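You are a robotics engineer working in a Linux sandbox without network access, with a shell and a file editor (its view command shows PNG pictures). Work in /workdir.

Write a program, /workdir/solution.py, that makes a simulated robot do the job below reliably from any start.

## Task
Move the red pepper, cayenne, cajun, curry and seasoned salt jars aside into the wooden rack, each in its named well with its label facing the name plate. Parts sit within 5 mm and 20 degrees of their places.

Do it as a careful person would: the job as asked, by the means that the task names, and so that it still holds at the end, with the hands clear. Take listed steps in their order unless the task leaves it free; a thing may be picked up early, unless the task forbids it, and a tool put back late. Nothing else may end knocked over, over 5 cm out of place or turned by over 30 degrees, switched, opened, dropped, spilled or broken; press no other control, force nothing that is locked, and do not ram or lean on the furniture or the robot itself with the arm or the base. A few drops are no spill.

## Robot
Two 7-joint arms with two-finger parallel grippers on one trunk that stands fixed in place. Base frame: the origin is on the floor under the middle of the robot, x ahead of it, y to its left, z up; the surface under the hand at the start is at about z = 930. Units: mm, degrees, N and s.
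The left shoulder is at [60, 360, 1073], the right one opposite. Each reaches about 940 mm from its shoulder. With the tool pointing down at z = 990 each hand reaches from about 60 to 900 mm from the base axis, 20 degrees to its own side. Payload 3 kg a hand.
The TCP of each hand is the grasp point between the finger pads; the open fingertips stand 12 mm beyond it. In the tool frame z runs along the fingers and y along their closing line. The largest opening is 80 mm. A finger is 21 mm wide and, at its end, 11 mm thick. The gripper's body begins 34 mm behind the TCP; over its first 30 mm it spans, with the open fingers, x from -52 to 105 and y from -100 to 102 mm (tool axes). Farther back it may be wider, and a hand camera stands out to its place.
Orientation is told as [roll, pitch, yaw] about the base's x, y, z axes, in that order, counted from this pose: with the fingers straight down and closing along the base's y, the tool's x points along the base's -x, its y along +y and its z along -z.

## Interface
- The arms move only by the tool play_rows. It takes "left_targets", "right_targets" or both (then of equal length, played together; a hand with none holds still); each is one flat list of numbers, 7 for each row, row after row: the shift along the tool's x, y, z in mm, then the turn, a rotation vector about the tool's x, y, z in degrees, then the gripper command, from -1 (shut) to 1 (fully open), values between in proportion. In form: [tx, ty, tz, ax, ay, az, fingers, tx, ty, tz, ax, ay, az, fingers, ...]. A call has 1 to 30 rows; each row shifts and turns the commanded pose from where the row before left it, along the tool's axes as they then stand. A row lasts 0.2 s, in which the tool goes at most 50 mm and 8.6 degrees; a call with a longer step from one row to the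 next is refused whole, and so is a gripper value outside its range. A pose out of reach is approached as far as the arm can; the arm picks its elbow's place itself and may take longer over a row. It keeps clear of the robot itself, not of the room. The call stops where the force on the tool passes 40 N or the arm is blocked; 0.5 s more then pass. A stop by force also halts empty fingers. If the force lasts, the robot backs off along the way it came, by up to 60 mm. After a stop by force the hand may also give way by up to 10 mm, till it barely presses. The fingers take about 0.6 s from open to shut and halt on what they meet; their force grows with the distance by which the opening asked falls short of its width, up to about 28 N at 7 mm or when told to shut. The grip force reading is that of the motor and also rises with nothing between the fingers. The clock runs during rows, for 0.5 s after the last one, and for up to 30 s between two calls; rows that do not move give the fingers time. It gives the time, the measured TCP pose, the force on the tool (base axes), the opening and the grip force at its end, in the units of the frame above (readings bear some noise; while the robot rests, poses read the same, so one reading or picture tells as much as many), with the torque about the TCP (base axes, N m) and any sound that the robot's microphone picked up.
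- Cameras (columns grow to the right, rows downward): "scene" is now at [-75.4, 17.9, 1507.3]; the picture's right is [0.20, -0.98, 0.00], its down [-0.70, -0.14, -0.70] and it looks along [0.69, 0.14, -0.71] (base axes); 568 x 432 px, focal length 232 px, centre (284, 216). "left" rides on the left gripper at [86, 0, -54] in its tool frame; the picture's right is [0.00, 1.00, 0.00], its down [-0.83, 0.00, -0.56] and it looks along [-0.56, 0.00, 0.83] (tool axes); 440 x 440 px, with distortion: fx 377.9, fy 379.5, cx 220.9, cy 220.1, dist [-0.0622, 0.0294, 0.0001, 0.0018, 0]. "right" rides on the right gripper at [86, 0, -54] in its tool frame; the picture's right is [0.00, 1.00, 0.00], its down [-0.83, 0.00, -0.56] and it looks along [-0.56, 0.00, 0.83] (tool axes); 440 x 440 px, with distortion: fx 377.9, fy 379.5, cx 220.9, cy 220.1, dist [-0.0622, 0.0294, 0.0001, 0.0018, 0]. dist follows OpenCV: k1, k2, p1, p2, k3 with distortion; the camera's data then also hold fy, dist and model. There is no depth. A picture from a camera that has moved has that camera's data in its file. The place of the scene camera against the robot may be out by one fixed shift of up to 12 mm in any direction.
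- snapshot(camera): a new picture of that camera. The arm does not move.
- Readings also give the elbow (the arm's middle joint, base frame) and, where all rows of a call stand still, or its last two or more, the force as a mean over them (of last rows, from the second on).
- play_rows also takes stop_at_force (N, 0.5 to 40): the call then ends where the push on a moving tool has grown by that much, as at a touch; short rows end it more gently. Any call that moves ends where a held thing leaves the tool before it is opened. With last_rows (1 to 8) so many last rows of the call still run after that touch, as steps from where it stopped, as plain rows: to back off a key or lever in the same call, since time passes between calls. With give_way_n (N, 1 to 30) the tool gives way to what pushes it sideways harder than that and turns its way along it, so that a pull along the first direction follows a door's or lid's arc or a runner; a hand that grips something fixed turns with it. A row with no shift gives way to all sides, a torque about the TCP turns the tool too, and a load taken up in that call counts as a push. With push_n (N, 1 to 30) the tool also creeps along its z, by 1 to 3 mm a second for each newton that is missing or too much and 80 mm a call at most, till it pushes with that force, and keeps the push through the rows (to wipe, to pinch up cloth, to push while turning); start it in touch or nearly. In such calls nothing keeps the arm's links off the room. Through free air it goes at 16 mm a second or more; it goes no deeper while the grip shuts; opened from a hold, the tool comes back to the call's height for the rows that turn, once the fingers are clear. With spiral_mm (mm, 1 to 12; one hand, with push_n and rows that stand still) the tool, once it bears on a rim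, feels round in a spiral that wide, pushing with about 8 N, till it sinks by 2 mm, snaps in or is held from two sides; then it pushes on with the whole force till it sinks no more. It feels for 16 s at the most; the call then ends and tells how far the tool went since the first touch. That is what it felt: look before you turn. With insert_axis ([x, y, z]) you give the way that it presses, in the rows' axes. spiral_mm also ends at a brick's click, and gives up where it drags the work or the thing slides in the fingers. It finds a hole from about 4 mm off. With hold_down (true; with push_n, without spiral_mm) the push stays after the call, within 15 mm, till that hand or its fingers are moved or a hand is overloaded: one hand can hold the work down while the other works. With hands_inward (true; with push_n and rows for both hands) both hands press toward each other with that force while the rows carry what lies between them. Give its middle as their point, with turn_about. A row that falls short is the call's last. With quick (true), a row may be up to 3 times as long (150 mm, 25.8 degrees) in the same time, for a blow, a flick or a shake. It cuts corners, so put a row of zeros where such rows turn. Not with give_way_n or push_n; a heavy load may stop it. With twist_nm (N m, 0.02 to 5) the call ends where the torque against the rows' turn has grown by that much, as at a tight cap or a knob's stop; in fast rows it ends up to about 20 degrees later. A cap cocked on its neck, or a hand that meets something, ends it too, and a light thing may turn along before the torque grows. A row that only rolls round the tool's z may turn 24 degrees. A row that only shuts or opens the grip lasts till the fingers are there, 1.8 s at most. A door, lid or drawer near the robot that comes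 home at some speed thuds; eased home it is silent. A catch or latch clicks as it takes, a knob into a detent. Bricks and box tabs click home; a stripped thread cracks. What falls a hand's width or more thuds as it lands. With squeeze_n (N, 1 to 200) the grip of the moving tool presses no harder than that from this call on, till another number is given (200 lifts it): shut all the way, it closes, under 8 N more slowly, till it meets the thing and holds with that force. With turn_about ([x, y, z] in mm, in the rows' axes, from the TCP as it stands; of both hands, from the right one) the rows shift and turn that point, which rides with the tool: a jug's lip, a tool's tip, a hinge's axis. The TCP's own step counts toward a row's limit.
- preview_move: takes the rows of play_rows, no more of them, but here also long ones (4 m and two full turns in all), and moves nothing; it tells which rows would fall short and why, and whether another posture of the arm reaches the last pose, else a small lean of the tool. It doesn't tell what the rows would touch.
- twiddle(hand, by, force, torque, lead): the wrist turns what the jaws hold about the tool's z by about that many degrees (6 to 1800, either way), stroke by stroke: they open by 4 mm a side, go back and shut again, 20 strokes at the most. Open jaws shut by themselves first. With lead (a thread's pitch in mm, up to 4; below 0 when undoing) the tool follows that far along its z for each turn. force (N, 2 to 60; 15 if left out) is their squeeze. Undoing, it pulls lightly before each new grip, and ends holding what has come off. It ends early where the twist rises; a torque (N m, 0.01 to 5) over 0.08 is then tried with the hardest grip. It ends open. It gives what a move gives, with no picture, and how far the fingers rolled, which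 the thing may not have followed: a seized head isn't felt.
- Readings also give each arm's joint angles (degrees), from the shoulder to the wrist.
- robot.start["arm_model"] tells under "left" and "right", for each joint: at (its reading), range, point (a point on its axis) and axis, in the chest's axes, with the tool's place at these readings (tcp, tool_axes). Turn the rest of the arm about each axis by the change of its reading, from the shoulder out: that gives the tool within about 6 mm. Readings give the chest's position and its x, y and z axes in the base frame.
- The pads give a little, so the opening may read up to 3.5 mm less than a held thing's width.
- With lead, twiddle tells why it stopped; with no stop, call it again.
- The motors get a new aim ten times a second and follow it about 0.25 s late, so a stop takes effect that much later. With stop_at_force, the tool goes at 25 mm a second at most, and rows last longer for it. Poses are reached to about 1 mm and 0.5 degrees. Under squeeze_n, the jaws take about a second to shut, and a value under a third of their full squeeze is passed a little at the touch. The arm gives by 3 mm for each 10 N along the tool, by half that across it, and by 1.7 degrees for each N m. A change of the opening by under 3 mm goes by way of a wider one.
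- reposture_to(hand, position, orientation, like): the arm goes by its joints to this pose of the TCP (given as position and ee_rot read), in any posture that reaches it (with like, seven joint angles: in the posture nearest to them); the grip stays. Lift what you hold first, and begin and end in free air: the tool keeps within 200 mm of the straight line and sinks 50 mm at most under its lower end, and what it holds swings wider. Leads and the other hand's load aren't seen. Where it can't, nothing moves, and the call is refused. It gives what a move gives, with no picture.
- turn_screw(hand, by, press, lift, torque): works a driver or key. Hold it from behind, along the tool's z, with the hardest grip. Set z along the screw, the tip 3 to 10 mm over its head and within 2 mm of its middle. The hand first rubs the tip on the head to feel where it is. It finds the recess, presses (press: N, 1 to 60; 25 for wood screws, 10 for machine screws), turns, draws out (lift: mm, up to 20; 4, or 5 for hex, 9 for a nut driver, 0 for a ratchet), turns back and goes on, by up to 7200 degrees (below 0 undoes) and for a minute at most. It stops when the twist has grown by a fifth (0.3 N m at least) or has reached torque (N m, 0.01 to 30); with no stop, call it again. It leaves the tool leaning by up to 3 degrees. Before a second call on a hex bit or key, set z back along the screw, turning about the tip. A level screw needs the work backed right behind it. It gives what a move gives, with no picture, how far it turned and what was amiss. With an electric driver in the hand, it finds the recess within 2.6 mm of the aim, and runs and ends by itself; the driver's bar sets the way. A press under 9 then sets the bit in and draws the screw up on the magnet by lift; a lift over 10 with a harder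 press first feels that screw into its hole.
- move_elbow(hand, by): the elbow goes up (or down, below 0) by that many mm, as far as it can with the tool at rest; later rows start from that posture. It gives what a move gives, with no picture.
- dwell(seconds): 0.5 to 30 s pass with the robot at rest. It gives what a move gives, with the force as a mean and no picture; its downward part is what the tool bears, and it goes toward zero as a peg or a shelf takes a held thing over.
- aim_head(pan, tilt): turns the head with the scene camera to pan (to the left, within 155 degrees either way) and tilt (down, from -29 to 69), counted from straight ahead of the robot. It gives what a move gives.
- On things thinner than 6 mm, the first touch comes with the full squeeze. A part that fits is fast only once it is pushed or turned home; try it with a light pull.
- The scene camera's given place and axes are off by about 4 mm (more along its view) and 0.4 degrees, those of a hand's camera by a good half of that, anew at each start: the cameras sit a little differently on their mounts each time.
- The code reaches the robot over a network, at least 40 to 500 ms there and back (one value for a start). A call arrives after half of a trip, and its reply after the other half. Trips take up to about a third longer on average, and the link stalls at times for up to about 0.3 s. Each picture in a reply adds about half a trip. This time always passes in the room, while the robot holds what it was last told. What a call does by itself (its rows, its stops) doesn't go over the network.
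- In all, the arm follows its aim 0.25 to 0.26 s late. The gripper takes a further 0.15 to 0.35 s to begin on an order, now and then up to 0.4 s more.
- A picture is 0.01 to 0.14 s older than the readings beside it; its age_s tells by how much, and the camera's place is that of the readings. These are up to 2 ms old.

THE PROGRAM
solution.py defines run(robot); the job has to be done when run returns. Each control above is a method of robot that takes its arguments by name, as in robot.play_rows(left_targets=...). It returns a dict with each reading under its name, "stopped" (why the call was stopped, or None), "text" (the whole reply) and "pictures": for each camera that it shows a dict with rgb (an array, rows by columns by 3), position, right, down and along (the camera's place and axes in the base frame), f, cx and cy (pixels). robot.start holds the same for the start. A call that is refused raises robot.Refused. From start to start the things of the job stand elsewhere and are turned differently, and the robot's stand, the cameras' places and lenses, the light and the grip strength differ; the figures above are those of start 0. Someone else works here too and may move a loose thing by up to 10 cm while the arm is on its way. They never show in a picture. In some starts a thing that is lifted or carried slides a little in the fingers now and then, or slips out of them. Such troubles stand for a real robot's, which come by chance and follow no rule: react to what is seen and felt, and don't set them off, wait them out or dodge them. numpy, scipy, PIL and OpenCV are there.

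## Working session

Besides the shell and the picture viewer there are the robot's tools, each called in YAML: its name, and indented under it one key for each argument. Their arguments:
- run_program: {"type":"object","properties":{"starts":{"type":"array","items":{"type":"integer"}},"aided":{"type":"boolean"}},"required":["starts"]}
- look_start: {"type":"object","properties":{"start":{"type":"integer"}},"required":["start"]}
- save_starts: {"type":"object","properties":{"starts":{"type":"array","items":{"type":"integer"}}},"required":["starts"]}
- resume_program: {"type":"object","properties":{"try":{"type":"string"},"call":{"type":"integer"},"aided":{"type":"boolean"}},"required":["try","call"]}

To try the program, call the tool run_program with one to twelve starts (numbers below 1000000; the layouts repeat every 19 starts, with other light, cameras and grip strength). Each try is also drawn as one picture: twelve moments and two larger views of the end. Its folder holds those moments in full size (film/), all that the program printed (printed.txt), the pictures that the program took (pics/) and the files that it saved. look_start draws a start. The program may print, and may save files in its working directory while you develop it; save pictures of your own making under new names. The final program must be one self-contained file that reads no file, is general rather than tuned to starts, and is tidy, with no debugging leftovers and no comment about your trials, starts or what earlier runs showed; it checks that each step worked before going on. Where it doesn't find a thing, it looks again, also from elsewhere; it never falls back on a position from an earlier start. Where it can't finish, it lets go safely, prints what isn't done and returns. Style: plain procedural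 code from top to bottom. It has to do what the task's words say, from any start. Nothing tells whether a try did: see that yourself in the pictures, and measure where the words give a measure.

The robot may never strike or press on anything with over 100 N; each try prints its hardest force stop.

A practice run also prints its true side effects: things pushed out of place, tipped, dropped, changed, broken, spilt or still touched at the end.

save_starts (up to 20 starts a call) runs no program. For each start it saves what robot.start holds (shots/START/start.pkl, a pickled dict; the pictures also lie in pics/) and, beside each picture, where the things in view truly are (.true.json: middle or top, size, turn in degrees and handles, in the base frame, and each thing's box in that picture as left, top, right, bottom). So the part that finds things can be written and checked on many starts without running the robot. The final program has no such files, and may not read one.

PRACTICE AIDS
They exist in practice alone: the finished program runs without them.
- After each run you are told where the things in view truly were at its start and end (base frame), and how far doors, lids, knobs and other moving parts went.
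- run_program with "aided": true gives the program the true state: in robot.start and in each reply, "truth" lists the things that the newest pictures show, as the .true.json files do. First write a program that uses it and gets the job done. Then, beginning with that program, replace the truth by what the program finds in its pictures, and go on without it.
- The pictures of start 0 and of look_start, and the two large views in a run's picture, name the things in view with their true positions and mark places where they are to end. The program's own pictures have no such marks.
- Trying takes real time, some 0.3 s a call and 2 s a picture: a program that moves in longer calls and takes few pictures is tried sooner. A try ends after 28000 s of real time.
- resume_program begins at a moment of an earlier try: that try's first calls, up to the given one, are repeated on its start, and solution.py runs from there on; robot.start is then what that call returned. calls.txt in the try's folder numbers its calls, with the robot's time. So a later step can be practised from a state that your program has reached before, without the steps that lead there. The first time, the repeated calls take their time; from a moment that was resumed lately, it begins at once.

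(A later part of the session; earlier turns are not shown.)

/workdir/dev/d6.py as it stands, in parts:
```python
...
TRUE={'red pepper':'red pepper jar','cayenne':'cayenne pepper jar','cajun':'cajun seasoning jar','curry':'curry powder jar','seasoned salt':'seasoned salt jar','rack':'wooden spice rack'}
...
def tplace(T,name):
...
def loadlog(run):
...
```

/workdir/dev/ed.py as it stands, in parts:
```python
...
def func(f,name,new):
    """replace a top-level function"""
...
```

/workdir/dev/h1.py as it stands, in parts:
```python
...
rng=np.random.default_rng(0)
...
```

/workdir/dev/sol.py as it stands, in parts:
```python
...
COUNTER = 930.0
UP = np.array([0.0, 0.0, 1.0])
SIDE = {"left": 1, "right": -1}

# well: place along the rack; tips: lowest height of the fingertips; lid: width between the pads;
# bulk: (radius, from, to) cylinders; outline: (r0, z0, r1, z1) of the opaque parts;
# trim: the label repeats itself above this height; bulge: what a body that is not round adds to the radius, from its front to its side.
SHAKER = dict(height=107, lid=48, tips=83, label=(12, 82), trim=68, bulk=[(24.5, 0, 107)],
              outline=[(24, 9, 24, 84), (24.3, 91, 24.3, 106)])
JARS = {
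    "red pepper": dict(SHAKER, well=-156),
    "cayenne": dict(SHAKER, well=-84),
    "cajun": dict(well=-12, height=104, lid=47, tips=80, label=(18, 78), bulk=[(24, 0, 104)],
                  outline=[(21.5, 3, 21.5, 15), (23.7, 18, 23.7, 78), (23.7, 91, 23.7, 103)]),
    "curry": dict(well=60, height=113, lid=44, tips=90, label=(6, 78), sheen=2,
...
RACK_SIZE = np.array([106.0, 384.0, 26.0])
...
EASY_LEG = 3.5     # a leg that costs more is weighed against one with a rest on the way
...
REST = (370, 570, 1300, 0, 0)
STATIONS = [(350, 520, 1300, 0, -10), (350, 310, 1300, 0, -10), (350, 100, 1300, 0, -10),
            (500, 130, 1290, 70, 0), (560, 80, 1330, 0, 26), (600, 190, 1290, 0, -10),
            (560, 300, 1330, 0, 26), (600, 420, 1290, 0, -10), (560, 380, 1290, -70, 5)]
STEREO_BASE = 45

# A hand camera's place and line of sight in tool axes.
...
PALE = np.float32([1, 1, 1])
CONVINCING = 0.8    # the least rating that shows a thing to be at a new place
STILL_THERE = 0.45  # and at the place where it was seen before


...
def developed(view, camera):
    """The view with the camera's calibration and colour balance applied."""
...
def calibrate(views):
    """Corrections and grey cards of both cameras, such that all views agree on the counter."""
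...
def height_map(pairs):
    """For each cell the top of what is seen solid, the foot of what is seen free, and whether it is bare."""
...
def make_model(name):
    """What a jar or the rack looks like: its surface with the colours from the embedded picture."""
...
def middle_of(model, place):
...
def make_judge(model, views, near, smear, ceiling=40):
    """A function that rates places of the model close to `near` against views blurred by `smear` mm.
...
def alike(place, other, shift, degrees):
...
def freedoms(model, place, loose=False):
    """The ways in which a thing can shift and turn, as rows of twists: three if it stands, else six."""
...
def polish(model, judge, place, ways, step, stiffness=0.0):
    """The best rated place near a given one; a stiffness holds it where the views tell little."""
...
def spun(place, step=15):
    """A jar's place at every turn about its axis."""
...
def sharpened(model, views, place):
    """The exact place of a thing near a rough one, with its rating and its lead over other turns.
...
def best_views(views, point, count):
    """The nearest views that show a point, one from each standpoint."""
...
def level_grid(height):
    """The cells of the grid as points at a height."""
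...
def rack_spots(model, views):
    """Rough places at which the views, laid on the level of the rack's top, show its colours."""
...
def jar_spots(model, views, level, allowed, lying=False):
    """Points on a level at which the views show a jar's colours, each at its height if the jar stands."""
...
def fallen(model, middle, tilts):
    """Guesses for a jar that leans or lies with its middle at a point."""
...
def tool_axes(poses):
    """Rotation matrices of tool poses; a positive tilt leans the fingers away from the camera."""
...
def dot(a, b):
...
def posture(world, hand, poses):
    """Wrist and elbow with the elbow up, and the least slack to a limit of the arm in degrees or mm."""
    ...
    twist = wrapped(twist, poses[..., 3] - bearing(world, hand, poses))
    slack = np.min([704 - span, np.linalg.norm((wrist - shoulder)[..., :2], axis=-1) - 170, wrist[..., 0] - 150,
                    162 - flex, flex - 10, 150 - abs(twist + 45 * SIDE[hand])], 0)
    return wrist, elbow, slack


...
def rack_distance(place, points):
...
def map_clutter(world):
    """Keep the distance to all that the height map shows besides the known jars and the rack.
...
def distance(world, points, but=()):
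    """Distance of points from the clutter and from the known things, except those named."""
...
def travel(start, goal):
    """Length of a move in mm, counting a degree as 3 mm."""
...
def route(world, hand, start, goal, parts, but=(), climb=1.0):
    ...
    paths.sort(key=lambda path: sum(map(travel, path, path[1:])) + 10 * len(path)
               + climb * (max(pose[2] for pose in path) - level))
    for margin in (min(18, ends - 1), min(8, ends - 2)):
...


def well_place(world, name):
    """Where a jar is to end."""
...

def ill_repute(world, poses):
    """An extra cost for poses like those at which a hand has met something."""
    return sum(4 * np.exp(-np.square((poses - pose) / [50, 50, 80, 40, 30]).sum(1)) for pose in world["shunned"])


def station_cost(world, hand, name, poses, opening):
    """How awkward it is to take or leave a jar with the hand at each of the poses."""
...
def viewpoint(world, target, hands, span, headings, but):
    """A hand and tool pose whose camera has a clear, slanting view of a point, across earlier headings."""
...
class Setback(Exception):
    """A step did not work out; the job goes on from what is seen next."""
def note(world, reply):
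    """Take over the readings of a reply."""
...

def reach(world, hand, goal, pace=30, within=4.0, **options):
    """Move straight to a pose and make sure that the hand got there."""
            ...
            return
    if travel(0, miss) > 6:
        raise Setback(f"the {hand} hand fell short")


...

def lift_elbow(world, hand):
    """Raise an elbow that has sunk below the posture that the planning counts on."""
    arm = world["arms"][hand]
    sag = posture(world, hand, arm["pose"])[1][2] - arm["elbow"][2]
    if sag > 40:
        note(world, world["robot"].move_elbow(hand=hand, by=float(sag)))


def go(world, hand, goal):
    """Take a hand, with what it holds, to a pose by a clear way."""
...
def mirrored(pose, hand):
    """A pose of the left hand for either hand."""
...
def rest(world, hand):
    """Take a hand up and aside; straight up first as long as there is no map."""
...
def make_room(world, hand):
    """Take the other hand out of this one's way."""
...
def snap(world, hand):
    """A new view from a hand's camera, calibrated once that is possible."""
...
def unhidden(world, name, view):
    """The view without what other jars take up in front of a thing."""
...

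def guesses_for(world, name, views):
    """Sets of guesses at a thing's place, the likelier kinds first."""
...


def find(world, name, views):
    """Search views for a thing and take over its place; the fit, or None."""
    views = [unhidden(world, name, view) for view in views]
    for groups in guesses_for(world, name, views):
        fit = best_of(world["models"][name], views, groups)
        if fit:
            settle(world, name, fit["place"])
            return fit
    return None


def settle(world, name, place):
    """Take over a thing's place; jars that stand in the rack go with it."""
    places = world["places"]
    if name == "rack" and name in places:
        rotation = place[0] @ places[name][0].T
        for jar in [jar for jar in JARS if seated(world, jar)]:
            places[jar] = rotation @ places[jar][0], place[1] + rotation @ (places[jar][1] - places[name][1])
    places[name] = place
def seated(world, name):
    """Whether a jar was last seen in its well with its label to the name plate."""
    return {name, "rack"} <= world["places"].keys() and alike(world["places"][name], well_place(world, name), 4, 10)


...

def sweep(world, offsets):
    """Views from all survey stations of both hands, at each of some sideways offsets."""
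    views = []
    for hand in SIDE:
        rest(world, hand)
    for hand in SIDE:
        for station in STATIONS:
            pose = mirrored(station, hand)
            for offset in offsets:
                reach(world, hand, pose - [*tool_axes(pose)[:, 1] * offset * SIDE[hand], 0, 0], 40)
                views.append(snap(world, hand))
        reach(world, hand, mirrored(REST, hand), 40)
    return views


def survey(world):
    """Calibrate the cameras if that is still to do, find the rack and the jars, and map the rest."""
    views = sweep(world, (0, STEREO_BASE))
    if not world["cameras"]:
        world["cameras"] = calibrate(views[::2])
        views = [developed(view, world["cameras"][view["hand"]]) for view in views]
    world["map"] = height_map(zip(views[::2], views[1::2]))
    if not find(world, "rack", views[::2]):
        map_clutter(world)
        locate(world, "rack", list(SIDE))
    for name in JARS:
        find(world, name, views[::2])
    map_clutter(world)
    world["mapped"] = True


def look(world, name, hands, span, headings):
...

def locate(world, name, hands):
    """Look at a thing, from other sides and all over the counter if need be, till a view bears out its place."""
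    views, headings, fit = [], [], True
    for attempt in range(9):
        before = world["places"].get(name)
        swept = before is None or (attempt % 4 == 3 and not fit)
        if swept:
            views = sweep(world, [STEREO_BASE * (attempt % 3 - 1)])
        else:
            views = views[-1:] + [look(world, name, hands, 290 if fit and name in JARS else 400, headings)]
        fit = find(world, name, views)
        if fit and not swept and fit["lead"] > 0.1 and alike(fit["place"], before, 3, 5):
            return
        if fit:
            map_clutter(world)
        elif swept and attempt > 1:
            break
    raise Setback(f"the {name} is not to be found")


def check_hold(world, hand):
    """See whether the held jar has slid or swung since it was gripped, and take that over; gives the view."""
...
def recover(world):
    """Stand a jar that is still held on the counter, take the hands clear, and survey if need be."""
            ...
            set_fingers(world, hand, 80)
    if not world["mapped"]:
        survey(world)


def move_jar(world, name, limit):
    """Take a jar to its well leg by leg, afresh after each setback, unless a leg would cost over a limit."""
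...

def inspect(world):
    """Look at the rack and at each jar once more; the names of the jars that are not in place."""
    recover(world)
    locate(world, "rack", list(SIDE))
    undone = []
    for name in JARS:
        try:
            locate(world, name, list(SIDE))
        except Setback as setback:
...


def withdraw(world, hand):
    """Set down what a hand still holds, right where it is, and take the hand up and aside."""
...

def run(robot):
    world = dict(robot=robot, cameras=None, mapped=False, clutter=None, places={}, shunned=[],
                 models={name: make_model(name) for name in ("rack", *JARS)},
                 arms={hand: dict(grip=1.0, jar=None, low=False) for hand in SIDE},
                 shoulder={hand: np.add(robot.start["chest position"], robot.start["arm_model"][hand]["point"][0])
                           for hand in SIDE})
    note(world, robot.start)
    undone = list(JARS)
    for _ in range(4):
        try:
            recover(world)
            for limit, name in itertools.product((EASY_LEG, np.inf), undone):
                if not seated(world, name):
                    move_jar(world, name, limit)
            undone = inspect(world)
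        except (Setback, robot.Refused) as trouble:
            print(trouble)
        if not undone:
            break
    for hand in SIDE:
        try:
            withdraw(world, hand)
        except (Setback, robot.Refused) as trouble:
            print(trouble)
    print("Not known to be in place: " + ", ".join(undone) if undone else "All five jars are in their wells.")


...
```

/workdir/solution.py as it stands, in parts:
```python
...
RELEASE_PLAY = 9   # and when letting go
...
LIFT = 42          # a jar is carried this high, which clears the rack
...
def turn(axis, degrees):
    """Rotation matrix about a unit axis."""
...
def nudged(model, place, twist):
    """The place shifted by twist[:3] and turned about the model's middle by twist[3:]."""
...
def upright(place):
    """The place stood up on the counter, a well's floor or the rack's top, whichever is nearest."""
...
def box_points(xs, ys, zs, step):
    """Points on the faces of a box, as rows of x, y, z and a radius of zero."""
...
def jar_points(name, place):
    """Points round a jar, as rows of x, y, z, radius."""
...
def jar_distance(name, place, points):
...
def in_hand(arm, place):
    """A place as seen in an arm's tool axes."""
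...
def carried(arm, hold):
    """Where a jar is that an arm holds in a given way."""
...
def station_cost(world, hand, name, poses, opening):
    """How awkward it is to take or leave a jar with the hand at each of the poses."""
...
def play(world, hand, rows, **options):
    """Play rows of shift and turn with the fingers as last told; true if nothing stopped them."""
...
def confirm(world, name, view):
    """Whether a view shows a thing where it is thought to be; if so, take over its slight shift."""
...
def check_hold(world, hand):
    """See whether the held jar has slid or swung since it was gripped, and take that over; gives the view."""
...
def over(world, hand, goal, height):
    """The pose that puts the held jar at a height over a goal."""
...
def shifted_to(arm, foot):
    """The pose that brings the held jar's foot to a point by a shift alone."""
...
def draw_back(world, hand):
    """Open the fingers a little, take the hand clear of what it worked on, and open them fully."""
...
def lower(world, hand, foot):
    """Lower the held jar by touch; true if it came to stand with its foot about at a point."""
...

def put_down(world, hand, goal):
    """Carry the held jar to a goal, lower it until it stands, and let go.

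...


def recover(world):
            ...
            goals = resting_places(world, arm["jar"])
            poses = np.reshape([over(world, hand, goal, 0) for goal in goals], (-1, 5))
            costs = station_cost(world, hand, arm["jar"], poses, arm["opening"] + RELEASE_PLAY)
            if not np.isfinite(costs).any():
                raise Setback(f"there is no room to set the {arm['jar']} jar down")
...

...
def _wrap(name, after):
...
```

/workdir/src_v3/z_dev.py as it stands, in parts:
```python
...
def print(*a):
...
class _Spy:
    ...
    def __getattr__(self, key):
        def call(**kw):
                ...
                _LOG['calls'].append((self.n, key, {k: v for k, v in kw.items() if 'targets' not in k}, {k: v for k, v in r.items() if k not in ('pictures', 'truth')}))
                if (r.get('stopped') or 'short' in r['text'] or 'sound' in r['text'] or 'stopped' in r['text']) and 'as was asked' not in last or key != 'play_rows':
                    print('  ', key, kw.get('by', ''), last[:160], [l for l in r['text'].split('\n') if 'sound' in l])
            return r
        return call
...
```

```bash
cd /workdir && export OMP_NUM_THREADS=1 OPENBLAS_NUM_THREADS=1 && cp src_v3/*.py src/ && python3 - <<'E'
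import sys; sys.path.insert(0,'dev'); from ed import *
# ---- head
sub(H,'''# well: place along the rack; tips: lowest height of the fingertips; lid: width between the pads;
# bulk: (radius, from, to) cylinders; outline: (r0, z0, r1, z1) of the opaque parts;
# trim: the label repeats itself above this height; bulge: what a body that is not round adds to the radius, from its front to its side.
''','''# well: place along the rack            lid: width between the pads
# tips: lowest height of the fingertips  label: its lower and upper edge
# bulk: (radius, from, to) cylinders     outline: (r0, z0, r1, z1) of the opaque parts
# trim: above this height the label is a repeating border
# bulge: what a body that is not round adds to the radius, from its front to its side
'''.replace('rack            lid','rack             lid'))
sub(H,'''STEREO_BASE = 45
''','''STEREO_OFFSETS = [(0, 45), (45, 0), (-45, 0)]  # sideways from each station, taken in turn
MOST_SURVEYS = 9
''')
sub(H,'''CONVINCING = 0.8    # the least rating that shows a thing to be at a new place
STILL_THERE = 0.45  # and at the place where it was seen before
''','''
# Ratings of a fit: one that ends a search, one that shows a thing, and one that bears out a known place.
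BEYOND_DOUBT, CONVINCING, STILL_THERE = 1.15, 0.8, 0.45
''')
# ---- vision
func(V,'best_of','''
def best_fits(model, views, groups):
    """Fit the likeliest of each group of guesses about one spot; the two best fits at most."""
    rough = []
    for guesses in groups:
        near = best_views(views, middle_of(model, guesses[0]), 4)
        if near:
            judge = make_judge(model, near, guesses[0], 4)
            guesses = sorted(guesses, key=judge, reverse=True)[:60]
            shift = polish(model, judge, guesses[0], freedoms(model, guesses[0])[:2], 6)[1] - guesses[0][1]
            guesses = sorted([(rotation, foot + shift) for rotation, foot in guesses], key=judge, reverse=True)
            place = max([polish(model, judge, guess, freedoms(model, guess), 4) for guess in guesses[:2]], key=judge)
            near = sorted(near, key=lambda view: -make_judge(model, [view], place, 4)(place))[:3]
            rough.append((make_judge(model, near, place, 4)(place), place, near))
    rough.sort(key=lambda entry: -entry[0])
    return [sharpened(model, near, place) for rating, place, near in rough[:2] if rating > 0.6]
''')
# ---- plan
sub(P,'''    slack = np.min([704 - span, np.linalg.norm((wrist - shoulder)[..., :2], axis=-1) - 170, wrist[..., 0] - 150,
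                    162 - flex, flex - 10, 150 - abs(twist + 45 * SIDE[hand])], 0)''',
'''    from_own, from_other = (np.linalg.norm(wrist[..., :2] - shoulder[:2] * [1, side], axis=-1) for side in (1, -1))
    slack = np.min([704 - span, from_own - 170, from_other - 270, wrist[..., 0] - 150,
                    162 - flex, flex - 10, 150 - abs(twist + 45 * SIDE[hand])], 0)''')
sub(P,'''               + climb * (max(pose[2] for pose in path) - level))''',
'''               + climb * (max(pose[2] for pose in path) - level) + 100 * ill_repute(world, np.array(path)).sum())''')
func(P,'ill_repute','''
def ill_repute(world, poses):
    """An extra cost for poses like those that a hand has failed to reach."""
    gaps = (poses[:, None] - np.reshape(world["shunned"], (-1, 5))) / [50, 50, 80, 40, 30]
    return 4 * np.exp(-dot(gaps, gaps)).sum(1)
''')
# ---- robot
func(R,'lift_elbow','')
sub(R,'''def reach(world''','''def lift_elbow(world, hand):
    """Raise an elbow that has strayed from the highest posture, which the planning counts on."""
    arm = world["arms"][hand]
    stray = posture(world, hand, arm["pose"])[1] - arm["elbow"]
    if np.linalg.norm(stray) > 80 and stray[2] > 0:
        note(world, world["robot"].move_elbow(hand=hand, by=float(stray[2] + 20)))


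def reach(world''')
sub(R,'''            return
    if travel(0, miss) > 6:
        raise''','''            return
        lift_elbow(world, hand)
    if travel(0, miss) > 6:
        world["shunned"].append(goal)
        raise''')
# ---- job
func(J,'guesses_for','''
def possible(world, name, points):
    """Whether a thing can have come to be over points: near where it was, and clear of all else on the map."""
    if name == "rack" or not world["mapped"]:
        return np.ones(points.shape[:-1], bool)
    points = points * [1, 1, 0] + (COUNTER + 40) * UP
    near = np.linalg.norm(points - world["places"][name][1], axis=-1) < 250
    return near & (distance(world, points, [name, "rack"]) > 0)


def guesses_for(world, name, views):
    """Sets of guesses at a thing's place, the likelier kinds first."""
    model, last = world["models"][name], world["places"].get(name)
    if last:
        yield [spun(last) if name in JARS else [last]]
    if name == "rack":
        yield [[place] for place in rack_spots(model, views)]
        return
    top, radius = COUNTER + RACK_SIZE[2], JARS[name]["bulk"][0][0]
    allowed = possible(world, name, level_grid(top))
    on_rack = allowed & (rack_distance(world["places"]["rack"], level_grid(top)) < 15)
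    off_rack = allowed & ~on_rack
    yield [spun((np.eye(3), spot)) for spot in jar_spots(model, views, COUNTER, off_rack)]
    yield [fallen(model, spot + radius * UP, [90]) for spot in jar_spots(model, views, COUNTER, off_rack, True)]
    yield ([spun(well_place(world, other)) for other in JARS]
           + [spun((np.eye(3), spot)) for spot in jar_spots(model, views, top, on_rack)])
    yield [fallen(model, spot + radius * UP, [30, 60, 90]) for spot in jar_spots(model, views, top, on_rack, True)]
''')
func(J,'find','''
def find(world, name, views):
    """Search views for a thing and take over its place; the best credible fit, or None."""
    model, last, best = world["models"][name], world["places"].get(name), None
    views = [unhidden(world, name, view) for view in views]
    for groups in guesses_for(world, name, views):
        for fit in best_fits(model, views, groups):
            fit["unmoved"] = last is not None and alike(fit["place"], last, 3, 5)
            enough = STILL_THERE if fit["unmoved"] and seated(world, name) else CONVINCING
            if fit["rating"] > (best["rating"] if best else enough) and (
                    fit["unmoved"] or possible(world, name, middle_of(model, fit["place"])[None])[0]):
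                best = fit
        if best and (best["unmoved"] or best["rating"] > BEYOND_DOUBT):
            break
    if best:
        settle(world, name, best["place"])
    return best
''')
sub(J,'''    return {name, "rack"} <= world["places"].keys() and alike(world["places"][name], well_place(world, name), 4, 10)''',
'''    return name in JARS.keys() & world["places"].keys() and alike(world["places"][name], well_place(world, name), 4, 10)''')
func(J,'sweep','''
def sweep(world, offsets):
    """Views from all survey stations of both hands, at each of some sideways offsets."""
    views = []
    for hand in SIDE:
        rest(world, hand)
    for hand in SIDE:
        for station, offset in itertools.product(STATIONS, offsets):
            pose = mirrored(station, hand)
            reach(world, hand, pose - [*tool_axes(pose)[:, 1] * offset * SIDE[hand], 0, 0], 40)
            views.append(snap(world, hand))
        reach(world, hand, mirrored(REST, hand), 40)
        lift_elbow(world, hand)
    return views
''')
func(J,'survey','''
def survey(world):
    """Calibrate the cameras if that is still to do, find the rack and the jars, and map the rest."""
    world["surveys"] += 1
    views = sweep(world, STEREO_OFFSETS[(world["surveys"] - 1) % len(STEREO_OFFSETS)])
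    if not world["cameras"]:
        world["cameras"] = calibrate(views[::2])
        views = [developed(view, world["cameras"][view["hand"]]) for view in views]
    if not find(world, "rack", views[::2]):
        raise Setback("the rack is not to be seen")
    for name in JARS:
        find(world, name, views[::2])
    world["map"] = height_map(zip(views[::2], views[1::2]))
    map_clutter(world)
    world["mapped"] = True
''')
func(J,'look','')
func(J,'locate','''
def locate(world, name, hands):
    """Look at a thing, from other sides if need be, till a view bears out its place; else call for a survey."""
    model, views, headings, fit = world["models"][name], [], [], True
    while name in world["places"] and len(headings) < 5:
        target = middle_of(model, world["places"][name])
        hand, pose = viewpoint(world, target, hands, 290 if fit and name in JARS else 400, headings, [name])
        if hand is None:
            break
        make_room(world, hand)
        go(world, hand, pose)
        headings.append(pose[3])
        views = views[-1:] + [snap(world, hand)]
        fit = find(world, name, views)
        if fit and fit["unmoved"] and fit["lead"] > 0.1:
            return
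    if name in JARS:
        world["places"].pop(name, None)
    world["mapped"] = False
    raise Setback(f"the {name} is not found")
''')
sub(J,'''    if not world["mapped"]:
        survey(world)''','''    if not world["mapped"] and world["surveys"] < MOST_SURVEYS:
        survey(world)''')
func(J,'inspect','''
def inspect(world):
    """Look at the rack and at each jar once more; true if all are in place."""
    recover(world)
    for name in ("rack", *JARS):
        locate(world, name, list(SIDE))
    return all(seated(world, name) for name in JARS)
''')
func(J,'run','''
def run(robot):
    world = dict(robot=robot, cameras=None, surveys=0, mapped=False, clutter=None, places={}, shunned=[],
                 models={name: make_model(name) for name in ("rack", *JARS)},
                 arms={hand: dict(grip=1.0, jar=None, low=False) for hand in SIDE},
                 shoulder={hand: np.add(robot.start["chest position"], robot.start["arm_model"][hand]["point"][0])
                           for hand in SIDE})
    note(world, robot.start)
    for _ in range(5):
        try:
            for limit, name in itertools.product((EASY_LEG, np.inf), JARS):
                if not seated(world, name):
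                    move_jar(world, name, limit)
            if inspect(world):
                break
        except (Setback, robot.Refused) as trouble:
            print(trouble)
    for hand in SIDE:
        try:
            withdraw(world, hand)
        except (Setback, robot.Refused) as trouble:
            print(trouble)
    undone = [name for name in JARS if not seated(world, name)]
    print("Not in place: " + ", ".join(undone) if undone else "All five jars are in their wells.")
''')
sub(Z,"""or key != 'play_rows':
                    print('  ', key, kw.get('by', ''), last[:160], [l for l in r['text'].split('\\n') if 'sound' in l])""",
"""or key != 'play_rows':
                    print('  ', key, kw.get('by', ''), '' if 'head pan' in last else last[:160], [l for l in r['text'].split('\\n') if 'sound' in l or 'short' in l])""")
E
python3 dev/build.py dev && python3 -m pyflakes dev/sol.py; awk 'length>120' dev/sol.py | cut -c1-60; cat dev/f7.py dev/h6.py
```

```text
from d6 import *
cv2.setNumThreads(1)
M={n:make_model(n) for n in TRUE}
for run in sys.argv[1:]:
    V,L=loadlog(run); S=V[:36]; T={n:tplace(S[-1]['truth'],n) for n in TRUE}; S=S[::2]
    W=dict(models=M,places={}); out=[]
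    for n in ('rack',*JARS):
        f=find(W,n,S)
        if f is None: out.append(n+' NONE'); continue
        e=err(f['place'],T[n]); out.append(f"{f['rating']:.2f}/{f['lead']:.2f}"+(f' {n} {e.round(1)}' if abs(e[:3]).max()>2 or abs(e[3:]).max()>4 else ''))
    print(run[-2:],*out,flush=True)
from d6 import *
cv2.setNumThreads(1)
for run in sys.argv[1:]:
    V,L=loadlog(run); S=V[:36]
    fn=f'/workdir/runs/{run}/map.pkl'
    if not os.path.exists(fn): pickle.dump(height_map(zip(S[::2],S[1::2])),open(fn,'wb'))
    W=dict(map=pickle.load(open(fn,'rb')),places={n:tplace(S[-1]['truth'],n) for n in TRUE},shunned=[],shoulder={k:np.array([60,360*v,1073.]) for k,v in SIDE.items()})
    map_clutter(W); out=[]
    for limit in (EASY_LEG,np.inf):
        for n in JARS:
            rested=False
            while not seated(W,n):
                c,h,g,goal=plan_leg(W,n,rested)
                if not c<limit: out.append(f'({n[:4]} {c:.1f})'); break
                out.append(f"{n[:4]} {c:.1f}{h[0]}{g[4]:.0f}"+('*' if goal[1][2]<931 else '')); W['places'][n]=goal; rested=True
    print(run[-2:],int(run.split('start')[1])%19,*out,flush=True)
python3.13: No module named pyflakes
```

```bash
cd /workdir/dev && export OMP_NUM_THREADS=1 OPENBLAS_NUM_THREADS=1 && cat > i4.py <<'E'
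from d6 import *
import glob
cv2.setNumThreads(1)
M={n:make_model(n) for n in TRUE}
for run in sorted(glob.glob('/workdir/runs/01[34]_*'))[int(sys.argv[1])::2]:
    V,L=loadlog(os.path.basename(run)); S=V[:36]; T={n:tplace(S[-1]['truth'],n) for n in TRUE}; S=S[::2]
    n='curry'; W=dict(models=M,places={k:T[k] for k in TRUE if k not in('curry','seasoned salt')},mapped=False); out=[]
    for g in guesses_for(W,n,S):
        fs=best_fits(M[n],S,g)
        out.append(' '.join(f"{f['rating']:.2f}"+('T' if alike(f['place'],T[n],4,10) else 't' if np.linalg.norm(middle_of(M[n],f['place'])-middle_of(M[n],T[n]))<40 else 'F') for f in fs))
    print(run[-2:],' | '.join(out),flush=True)
E
python3 i4.py 0 > a.txt & python3 i4.py 1 > b.txt; wait; sort a.txt b.txt
```

```text
Still running in the background as job /tmp/bash_jobs.1000/219c2705ee61 (pid 4912).
```

```bash
cat /tmp/bash_jobs.1000/219c2705ee61/stdout /tmp/bash_jobs.1000/219c2705ee61/stderr
```

```text
57 1.40T 0.58F | 0.53F 0.40t | 0.60F | 0.67F 0.57F
58 1.30T | 0.64F 0.52F |  | 0.50F
59 1.37T 0.47F | 0.75t 0.65F | 0.33F | 0.80F 0.65F
60 1.23T 0.40F | 0.44F 0.57t |  | 0.64F 0.51F
61 1.23T 0.59F | 0.78F 0.45t |  | 0.56F 0.43F
62 0.99T 0.61F | 0.45F 0.55t |  | 0.59F 0.50F
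63 1.29T 0.61F |  |  | 0.88F 0.72F
64 1.09T 0.38F |  |  | 0.47F 0.45F
65 1.15T 0.49F | 0.49F 0.48t |  | 0.36F 0.46F
66 1.25T 0.39F | 1.25T 0.80F | 0.33F | 0.77F 0.52F
67 1.16T 0.48F | 0.80F |  | 0.51F 0.52F
68 1.12T | 1.25T | 0.49F 0.48F | 0.63F 0.48F
69 1.22T 0.56F | 0.44t 0.61F |  | 0.54F 0.47F
70 1.22T 0.54F | 0.58F 0.48t |  | 0.52F 0.40F
71 1.27T 0.49F | 1.02t 0.50F | 0.52F | 0.59F 0.49F
72 1.38T 0.42F | 1.38T 0.83F |  | 0.59F 0.46F
73 1.20T 0.42F | 0.58t 0.64F | 0.60F | 0.48F 0.51F
74 1.10T 0.42F | 0.54t 0.72F |  | 0.56F 0.40F
75 1.24T 0.60F | 0.74t 0.52F |  | 0.41F 0.43F
```

```bash
cd /workdir && export OMP_NUM_THREADS=1 OPENBLAS_NUM_THREADS=1 && python3 - <<'E'
import sys; sys.path.insert(0,'dev'); from ed import *
sub(H,'= 1.15, 0.8, 0.45','= 0.95, 0.8, 0.45')
func(J,'put_down','''
def leaving_cost(world, hand, goals):
    """How awkward it is to leave the held jar at each of some goals."""
    arm = world["arms"][hand]
    poses = np.reshape([over(world, hand, goal, 0) for goal in goals], (-1, 5))
    return station_cost(world, hand, arm["jar"], poses, arm["opening"] + RELEASE_PLAY)


def line_up(world, hand, goal, hover):
    """Bring the held jar over a goal, following the rack and the jar's seat in the fingers; gives the goal."""
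    arm = world["arms"][hand]
    for _ in range(4):
        go(world, hand, over(world, hand, goal, hover))
        view = check_hold(world, hand)
        if goal[1][2] > COUNTER:
            if not (confirm(world, "rack", view) or find(world, "rack", [view])):
                raise Setback("the rack is not where it was")
            goal = well_place(world, arm["jar"])
        if travel(arm["pose"], over(world, hand, goal, hover)) < 6:
            return goal
        if leaving_cost(world, hand, [goal])[0] == np.inf:
            break
    raise Setback(f"the {arm['jar']} jar cannot be lined up")


def put_down(world, hand, goal):
    """Carry the held jar to a goal, lower it until it stands, and let go.

    If it meets a well's rim, it is lifted, looked at afresh and tried a little to each side.
    """
    arm = world["arms"][hand]
    name, hover = arm["jar"], COUNTER + LIFT - goal[1][2]
    for aside in 2.5 * np.array([[0, 0, 0], [0, 0, 0], [1, 0, 0], [-1, 0, 0], [0, 1, 0], [0, -1, 0]]):
        goal = line_up(world, hand, goal, hover)
        reach(world, hand, shifted_to(arm, goal[1] + aside + (hover - 10) * UP), 10, 1.2, stop_at_force=5)
        if lower(world, hand, goal[1] + aside):
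            world["places"][name] = upright(world["places"][name])
            return draw_back(world, hand)
        reach(world, hand, shifted_to(arm, goal[1] + aside + hover * UP), 10)
    world["shunned"].append(arm["pose"])
    raise Setback(f"the {name} jar does not go down")
''')
sub(J,'''            poses = np.reshape([over(world, hand, goal, 0) for goal in goals], (-1, 5))
            costs = station_cost(world, hand, arm["jar"], poses, arm["opening"] + RELEASE_PLAY)
''','''            costs = leaving_cost(world, hand, goals)
''')
s=open('dev/build.py').read()
s=s.replace("    open(out,'w').write(s)","    if dev and 'events' in sys.argv: s+='\\nKINDS=%r\\n'%sys.argv[sys.argv.index('events')+1:]+open('/workdir/src/zz_events.py').read()\n    open(out,'w').write(s)")
open('dev/build.py','w').write(s)
E
cat > src/zz_events.py <<'E'


# ---- induced troubles for testing the recovery (dev only)
_EV = dict(rng=None, seen=set())


def _rng(world):
    if _EV['rng'] is None: _EV['rng'] = np.random.default_rng(int(abs(world['robot'].start['left_position'][0] * 10 + world['robot'].start['right_position'][1] * 977)))
    return _EV['rng']


def _once(world, kind, name, p):
    if kind not in KINDS or (kind, name) in _EV['seen']: return False
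    _EV['seen'].add((kind, name)); return _rng(world).random() < p


def _jolt(world, hand):
    arm = world['arms'][hand]; g = (JARS[arm['jar']]['lid'] + 3) / 40 - 1
    note(world, world['robot'].play_rows(**{f'{hand}_targets': [0, 0, 0, 0, 0, 0, g] * 3}))
    play(world, hand, [np.zeros(6)] * 4)


def _ev_line(inner, world, hand, goal, hover):
    arm = world['arms'][hand]; rng = _rng(world); name = arm['jar']
    if goal[1][2] > COUNTER and _once(world, 'droprack', name, .45):
        a = rng.uniform(0, 7); off = rng.uniform(5, 55) * np.array([np.cos(a), np.sin(a), 0])
        g = (goal[0], goal[1] + off)
        if min([jar_distance(n, p, g[1] + 50 * UP) for n, p in world['places'].items() if n in JARS and n != name]) > JARS[name]['bulk'][0][0] + 3:
            go(world, hand, over(world, hand, g, hover)); print('EVENT drop over rack', name, off @ goal[0]); _jolt(world, hand)
    if _once(world, 'slide', name, .6):
        x, y, z = arm['axes'].T; place = carried(arm, arm['hold']); m = world['models'][name]
        d = rng.uniform([-3, -8, -12, -15], [3, 2, 12, 15])
        swing = np.cross(y, middle_of(m, place) - arm['pose'][:3]) * np.pi / 180
        ways = np.array([[*x, 0, 0, 0], [*z, 0, 0, 0], [*swing, *y], [0, 0, 0, *place[0][:, 2]]])
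        arm['hold'] = in_hand(arm, nudged(m, place, d * [1, 1, .5, .5] @ ways)); print('EVENT slide', name, d * [1, 1, .5, .5])
    return inner(world, hand, goal, hover)


def _ev_locate(inner, world, name, hands):
    inner(world, name, hands); rng = _rng(world)
    if 'inspect' in [f.name for f in _tb.extract_stack()]: return
    key = name if name in JARS else sum(seated(world, n) for n in JARS)
    if _once(world, 'ghost' if name in JARS else 'ghostrack', key, .5 if name in JARS else .3):
        for _ in range(50):
            a = rng.uniform(0, 7); off = rng.uniform(15, 100) * np.array([np.cos(a), np.sin(a), 0]); R, f = world['places'][name]
            new = (turn(UP, rng.uniform(-15, 15)) @ R, f + off)
            pts = jar_points(name, new)[:, :3] if name in JARS else box_points((-53, 53), (-192, 192), (15, 26), 25)[:, :3] @ new[0].T + new[1]
            if distance(world, pts, [name] + [n for n in JARS if name == 'rack' and seated(world, n)]).min() > 8:
                settle(world, name, new); print('EVENT ghost', name, off); break


_wrap('line_up', _ev_line); _wrap('locate', _ev_locate)
E
python3 dev/build.py dev events ghost slide ghostrack && python3 -c "import ast;ast.parse(open('solution.py').read())"
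```

```text
(no output)
```

run_program:
  starts: [69,68,76,78,82,85]
  aided: true

```text
start 69: the program ran to its end; ended at 681 s after 311 calls; force stops 0; side effects: none; picture: runs/015_start69/film.png
truly, at the start (base frame, mm): wooden spice rack middle [429.0, 283.0, 943.0], turned -101.0 degrees; red pepper jar middle [589.0, 287.0, 982.0], turned -35.0 degrees; cayenne pepper jar middle [625.0, 81.0, 982.0], turned 116.0 degrees; cajun seasoning jar middle [529.0, -108.0, 980.0], turned -154.0 degrees; curry powder jar middle [694.0, -374.0, 985.0], turned 61.0 degrees; seasoned salt jar middle [634.0, -266.0, 965.0], turned 2.0 degrees; cajun seasoning jar lid middle [529.0, -108.0, 1027.0], turned -154.0 degrees; red pepper jar lid middle [589.0, 287.0, 1029.0], turned -35.0 degrees; stone ground mustard bottle cap middle [727.0, -190.0, 1086.0], turned -92.0 degrees; dijon mustard bottle cap middle [728.0, -115.0, 1045.0], turned -89.0 degrees; cayenne pepper jar lid middle [625.0, 81.0, 1029.0], turned 116.0 degrees; seasoned salt jar cap middle [634.0, -266.0, 998.0], turned 2.0 degrees; white wine vinegar bottle cap middle [791.0, 109.0, 1188.0], turned -85.0 degrees; balsamic vinegar bottle cap middle [786.0, 46.0, 1187.0], turned -93.0 degrees; butter block middle [751.0, 259.0, 986.0], turned -91.0 degrees; avocado oil bottle cap middle [878.0, 244.0, 1196.0], turned -93.0 degrees
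truly, at the end (base frame, mm): wooden spice rack middle [429.0, 283.0, 943.0], turned -101.0 degrees; red pepper jar middle [467.0, 436.0, 990.0], turned -101.0 degrees; cayenne pepper jar middle [456.0, 364.0, 990.0], turned -100.0 degrees; cajun seasoning jar middle [441.0, 292.0, 988.0], turned -100.0 degrees; curry powder jar middle [427.0, 223.0, 993.0], turned -101.0 degrees; seasoned salt jar middle [411.0, 140.0, 973.0], turned -99.0 degrees; red pepper jar lid middle [467.0, 436.0, 1037.0], turned -101.0 degrees; cayenne pepper jar lid middle [456.0, 364.0, 1037.0], turned -100.0 degrees; cajun seasoning jar lid middle [441.0, 292.0, 1035.0], turned -100.0 degrees; curry powder jar lid middle [427.0, 223.0, 1044.0], turned -101.0 degrees
truly, parts that move: grinder head turns from 0 (shut) to 360 (open) degrees: -0 at the start, -0 to -0 on the way, -0 at the end
[#311] calls 311 pictures 106 sim 680.9 cpu 163

start 68: the program ran to its end; ended at 546 s after 261 calls; force stops 0; side effects: none; picture: runs/015_start68/film.png
truly, at the start (base frame, mm): wooden spice rack middle [359.0, 196.0, 943.0], turned -103.0 degrees; red pepper jar middle [643.0, 265.0, 982.0], turned -70.0 degrees; cayenne pepper jar middle [544.0, -86.0, 982.0], turned -49.0 degrees; cajun seasoning jar middle [649.0, -257.0, 980.0], turned 24.0 degrees; curry powder jar middle [672.0, -355.0, 985.0], turned 120.0 degrees; seasoned salt jar middle [599.0, 121.0, 965.0], turned 80.0 degrees; stone ground mustard bottle cap middle [726.0, -240.0, 1086.0], turned -92.0 degrees; curry powder jar lid middle [672.0, -355.0, 1036.0], turned 120.0 degrees; red pepper jar lid middle [643.0, 265.0, 1029.0], turned -70.0 degrees; cajun seasoning jar lid middle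 [649.0, -257.0, 1027.0], turned 24.0 degrees; seasoned salt jar cap middle [599.0, 121.0, 998.0], turned 80.0 degrees; dijon mustard bottle cap middle [728.0, -166.0, 1045.0], turned -89.0 degrees; stone ground mustard bottle middle [726.0, -240.0, 1011.0], turned -92.0 degrees; turmeric jar lid middle [838.0, -271.0, 1042.0], turned -122.0 degrees; cayenne pepper jar lid middle [544.0, -86.0, 1029.0], turned -49.0 degrees; dijon mustard bottle middle [728.0, -166.0, 991.0], turned -89.0 degrees
truly, at the end (base frame, mm): wooden spice rack middle [359.0, 196.0, 943.0], turned -103.0 degrees; red pepper jar middle [406.0, 346.0, 990.0], turned -103.0 degrees; cayenne pepper jar middle [389.0, 276.0, 990.0], turned -103.0 degrees; cajun seasoning jar middle [372.0, 206.0, 988.0], turned -104.0 degrees; curry powder jar middle [355.0, 139.0, 993.0], turned -104.0 degrees; seasoned salt jar middle [335.0, 54.0, 973.0], turned -104.0 degrees; red pepper jar lid middle [406.0, 346.0, 1037.0], turned -103.0 degrees; cayenne pepper jar lid middle [389.0, 276.0, 1037.0], turned -103.0 degrees; cajun seasoning jar lid middle [372.0, 206.0, 1035.0], turned -104.0 degrees
truly, parts that move: grinder head turns from 0 (shut) to 360 (open) degrees: -0 at the start, -0 to -0 on the way, -0 at the end
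[#261] calls 261 pictures 91 sim 546.0 cpu 117

start 76: the program ran to its end; ended at 721 s after 302 calls; force stops 0; side effects: none; picture: runs/015_start76/film.png
truly, at the start (base frame, mm): wooden spice rack middle [370.0, 195.0, 943.0], turned 73.0 degrees; red pepper jar middle [530.0, 147.0, 982.0], turned 158.0 degrees; cayenne pepper jar middle [572.0, 315.0, 982.0], turned -66.0 degrees; cajun seasoning jar middle [653.0, 139.0, 980.0], turned 55.0 degrees; curry powder jar middle [686.0, -2.0, 985.0], turned 88.0 degrees; seasoned salt jar middle [623.0, -119.0, 965.0], turned -75.0 degrees; stone ground mustard bottle cap middle [726.0, -190.0, 1086.0], turned -92.0 degrees; dijon mustard bottle cap middle [728.0, -116.0, 1045.0], turned -89.0 degrees; curry powder jar lid middle [686.0, -2.0, 1036.0], turned 88.0 degrees; balsamic vinegar bottle cap middle [786.0, 45.0, 1187.0], turned -93.0 degrees; seasoned salt jar cap middle [623.0, -119.0, 998.0], turned -75.0 degrees; dijon mustard bottle middle [728.0, -116.0, 991.0], turned -89.0 degrees; stone ground mustard bottle middle [726.0, -190.0, 1011.0], turned -92.0 degrees; cayenne pepper jar lid middle [572.0, 315.0, 1029.0], turned -66.0 degrees; oregano jar lid middle [822.0, -68.0, 1027.0], turned -76.0 degrees; white wine vinegar bottle cap middle [791.0, 109.0, 1188.0], turned -85.0 degrees
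truly, at the end (base frame, mm): wooden spice rack middle [370.0, 195.0, 943.0], turned 73.0 degrees; red pepper jar middle [316.0, 49.0, 990.0], turned 72.0 degrees; cayenne pepper jar middle [336.0, 117.0, 990.0], turned 72.0 degrees; cajun seasoning jar middle [353.0, 185.0, 988.0], turned 75.0 degrees; curry powder jar middle [376.0, 253.0, 993.0], turned 68.0 degrees; seasoned salt jar middle [403.0, 335.0, 973.0], turned 73.0 degrees; seasoned salt jar cap middle [403.0, 335.0, 1006.0], turned 73.0 degrees; curry powder jar lid middle [376.0, 253.0, 1044.0], turned 68.0 degrees
truly, parts that move: grinder head turns from 0 (shut) to 360 (open) degrees: -0 at the start, -0 to -0 on the way, -0 at the end
[#302] calls 302 pictures 109 sim 720.6 cpu 171

start 78: the program ran to its end; ended at 674 s after 283 calls; force stops 0; side effects: none; picture: runs/015_start78/film.png
truly, at the start (base frame, mm): wooden spice rack middle [681.0, 400.0, 943.0], turned 77.0 degrees; red pepper jar middle [824.0, 19.0, 982.0], turned 7.0 degrees; cayenne pepper jar middle [597.0, 131.0, 982.0], turned 177.0 degrees; cajun seasoning jar middle [693.0, 51.0, 980.0], turned -162.0 degrees; curry powder jar middle [805.0, 148.0, 985.0], turned 26.0 degrees; seasoned salt jar middle [453.0, 59.0, 965.0], turned 131.0 degrees; seasoned salt jar cap middle [453.0, 59.0, 998.0], turned 131.0 degrees; cayenne pepper jar lid middle [597.0, 131.0, 1029.0], turned 177.0 degrees; cajun seasoning jar lid middle [693.0, 51.0, 1027.0], turned -162.0 degrees; red pepper jar lid middle [824.0, 19.0, 1029.0], turned 7.0 degrees; dijon mustard bottle cap middle [828.0, -65.0, 1045.0], turned -89.0 degrees; curry powder jar lid middle [805.0, 148.0, 1036.0], turned 26.0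 degrees; stone ground mustard bottle cap middle [827.0, -140.0, 1086.0], turned -92.0 degrees; dijon mustard bottle middle [828.0, -65.0, 991.0], turned -89.0 degrees; stone ground mustard bottle middle [827.0, -140.0, 1011.0], turned -92.0 degrees
truly, at the end (base frame, mm): wooden spice rack middle [681.0, 400.0, 943.0], turned 77.0 degrees; red pepper jar middle [637.0, 251.0, 990.0], turned 77.0 degrees; cayenne pepper jar middle [653.0, 320.0, 990.0], turned 76.0 degrees; cajun seasoning jar middle [670.0, 389.0, 988.0], turned 77.0 degrees; curry powder jar middle [686.0, 460.0, 993.0], turned 75.0 degrees; seasoned salt jar middle [704.0, 543.0, 973.0], turned 77.0 degrees; curry powder jar lid middle [686.0, 460.0, 1044.0], turned 75.0 degrees; cajun seasoning jar lid middle [670.0, 389.0, 1035.0], turned 77.0 degrees; seasoned salt jar cap middle [704.0, 543.0, 1006.0], turned 77.0 degrees
truly, parts that move: grinder head turns from 0 (shut) to 360 (open) degrees: -0 at the start, -0 to -0 on the way, -0 at the end
[#283] calls 283 pictures 110 sim 674.0 cpu 172

start 82: the program ran to its end; ended at 801 s after 351 calls; force stops 0; side effects: none; picture: runs/015_start82/film.png
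truly, at the start (base frame, mm): wooden spice rack middle [526.0, 362.0, 943.0], turned -55.0 degrees; red pepper jar middle [699.0, -57.0, 982.0], turned 45.0 degrees; cayenne pepper jar middle [738.0, 45.0, 982.0], turned -79.0 degrees; cajun seasoning jar middle [580.0, 121.0, 980.0], turned 101.0 degrees; curry powder jar middle [584.0, -93.0, 985.0], turned 126.0 degrees; seasoned salt jar middle [384.0, 46.0, 965.0], turned -105.0 degrees; curry powder jar lid middle [584.0, -93.0, 1036.0], turned 126.0 degrees; seasoned salt jar cap middle [384.0, 46.0, 998.0], turned -105.0 degrees; cajun seasoning jar lid middle [580.0, 121.0, 1027.0], turned 101.0 degrees; red pepper jar lid middle [699.0, -57.0, 1029.0], turned 45.0 degrees; cayenne pepper jar lid middle [738.0, 45.0, 1029.0], turned -79.0 degrees; stone ground mustard bottle cap middle [776.0, -190.0, 1086.0], turned -92.0 degrees; dijon mustard bottle cap middle [778.0, -116.0, 1045.0], turned -89.0 degrees; dijon mustard bottle middle [778.0, -116.0, 991.0], turned -89.0 degrees; stone ground mustard bottle middle [776.0, -190.0, 1011.0], turned -92.0 degrees; white wine vinegar bottle cap middle [841.0, 109.0, 1188.0], turned -85.0 degrees
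truly, at the end (base frame, mm): wooden spice rack middle [526.0, 362.0, 943.0], turned -55.0 degrees; red pepper jar middle [444.0, 496.0, 990.0], turned -54.0 degrees; cayenne pepper jar middle [487.0, 436.0, 990.0], turned -55.0 degrees; cajun seasoning jar middle [527.0, 379.0, 988.0], turned -55.0 degrees; curry powder jar middle [567.0, 320.0, 993.0], turned -57.0 degrees; seasoned salt jar middle [616.0, 250.0, 973.0], turned -56.0 degrees; red pepper jar lid middle [444.0, 496.0, 1037.0], turned -54.0 degrees; cayenne pepper jar lid middle [487.0, 436.0, 1037.0], turned -55.0 degrees; cajun seasoning jar lid middle [527.0, 379.0, 1035.0], turned -55.0 degrees; curry powder jar lid middle [567.0, 320.0, 1044.0], turned -57.0 degrees
[#351] calls 351 pictures 126 sim 801.4 cpu 198

start 85: the program ran to its end; ended at 619 s after 296 calls; force stops 0; side effects: none; picture: runs/015_start85/film.png
truly, at the start (base frame, mm): wooden spice rack middle [444.0, 388.0, 943.0], turned 86.0 degrees; red pepper jar middle [658.0, 175.0, 982.0], turned -83.0 degrees; cayenne pepper jar middle [805.0, 165.0, 982.0], turned -16.0 degrees; cajun seasoning jar middle [629.0, -43.0, 980.0], turned 79.0 degrees; curry powder jar middle [659.0, -208.0, 985.0], turned 7.0 degrees; seasoned salt jar middle [537.0, 127.0, 965.0], turned -136.0 degrees; cajun seasoning jar lid middle [629.0, -43.0, 1027.0], turned 79.0 degrees; curry powder jar lid middle [659.0, -208.0, 1036.0], turned 7.0 degrees; seasoned salt jar cap middle [537.0, 127.0, 998.0], turned -136.0 degrees; dijon mustard bottle cap middle [828.0, -116.0, 1045.0], turned -89.0 degrees; red pepper jar lid middle [658.0, 175.0, 1029.0], turned -83.0 degrees; stone ground mustard bottle cap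 middle [826.0, -190.0, 1086.0], turned -92.0 degrees; white wine vinegar bottle cap middle [891.0, 109.0, 1188.0], turned -85.0 degrees; dijon mustard bottle middle [828.0, -116.0, 991.0], turned -89.0 degrees; stone ground mustard bottle middle [826.0, -190.0, 1011.0], turned -92.0 degrees; cayenne pepper jar lid middle [805.0, 165.0, 1029.0], turned -16.0 degrees
truly, at the end (base frame, mm): wooden spice rack middle [444.0, 388.0, 943.0], turned 86.0 degrees; red pepper jar middle [424.0, 233.0, 990.0], turned 84.0 degrees; cayenne pepper jar middle [428.0, 305.0, 990.0], turned 86.0 degrees; cajun seasoning jar middle [434.0, 377.0, 988.0], turned 85.0 degrees; curry powder jar middle [439.0, 448.0, 993.0], turned 88.0 degrees; seasoned salt jar middle [444.0, 534.0, 973.0], turned 86.0 degrees; curry powder jar lid middle [439.0, 448.0, 1044.0], turned 88.0 degrees; seasoned salt jar cap middle [444.0, 534.0, 1006.0], turned 86.0 degrees; cajun seasoning jar lid middle [434.0, 377.0, 1035.0], turned 85.0 degrees; cayenne pepper jar lid middle [428.0, 305.0, 1037.0], turned 86.0 degrees; red pepper jar lid middle [424.0, 233.0, 1037.0], turned 84.0 degrees
[#296] calls 296 pictures 113 sim 619.2 cpu 149
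```

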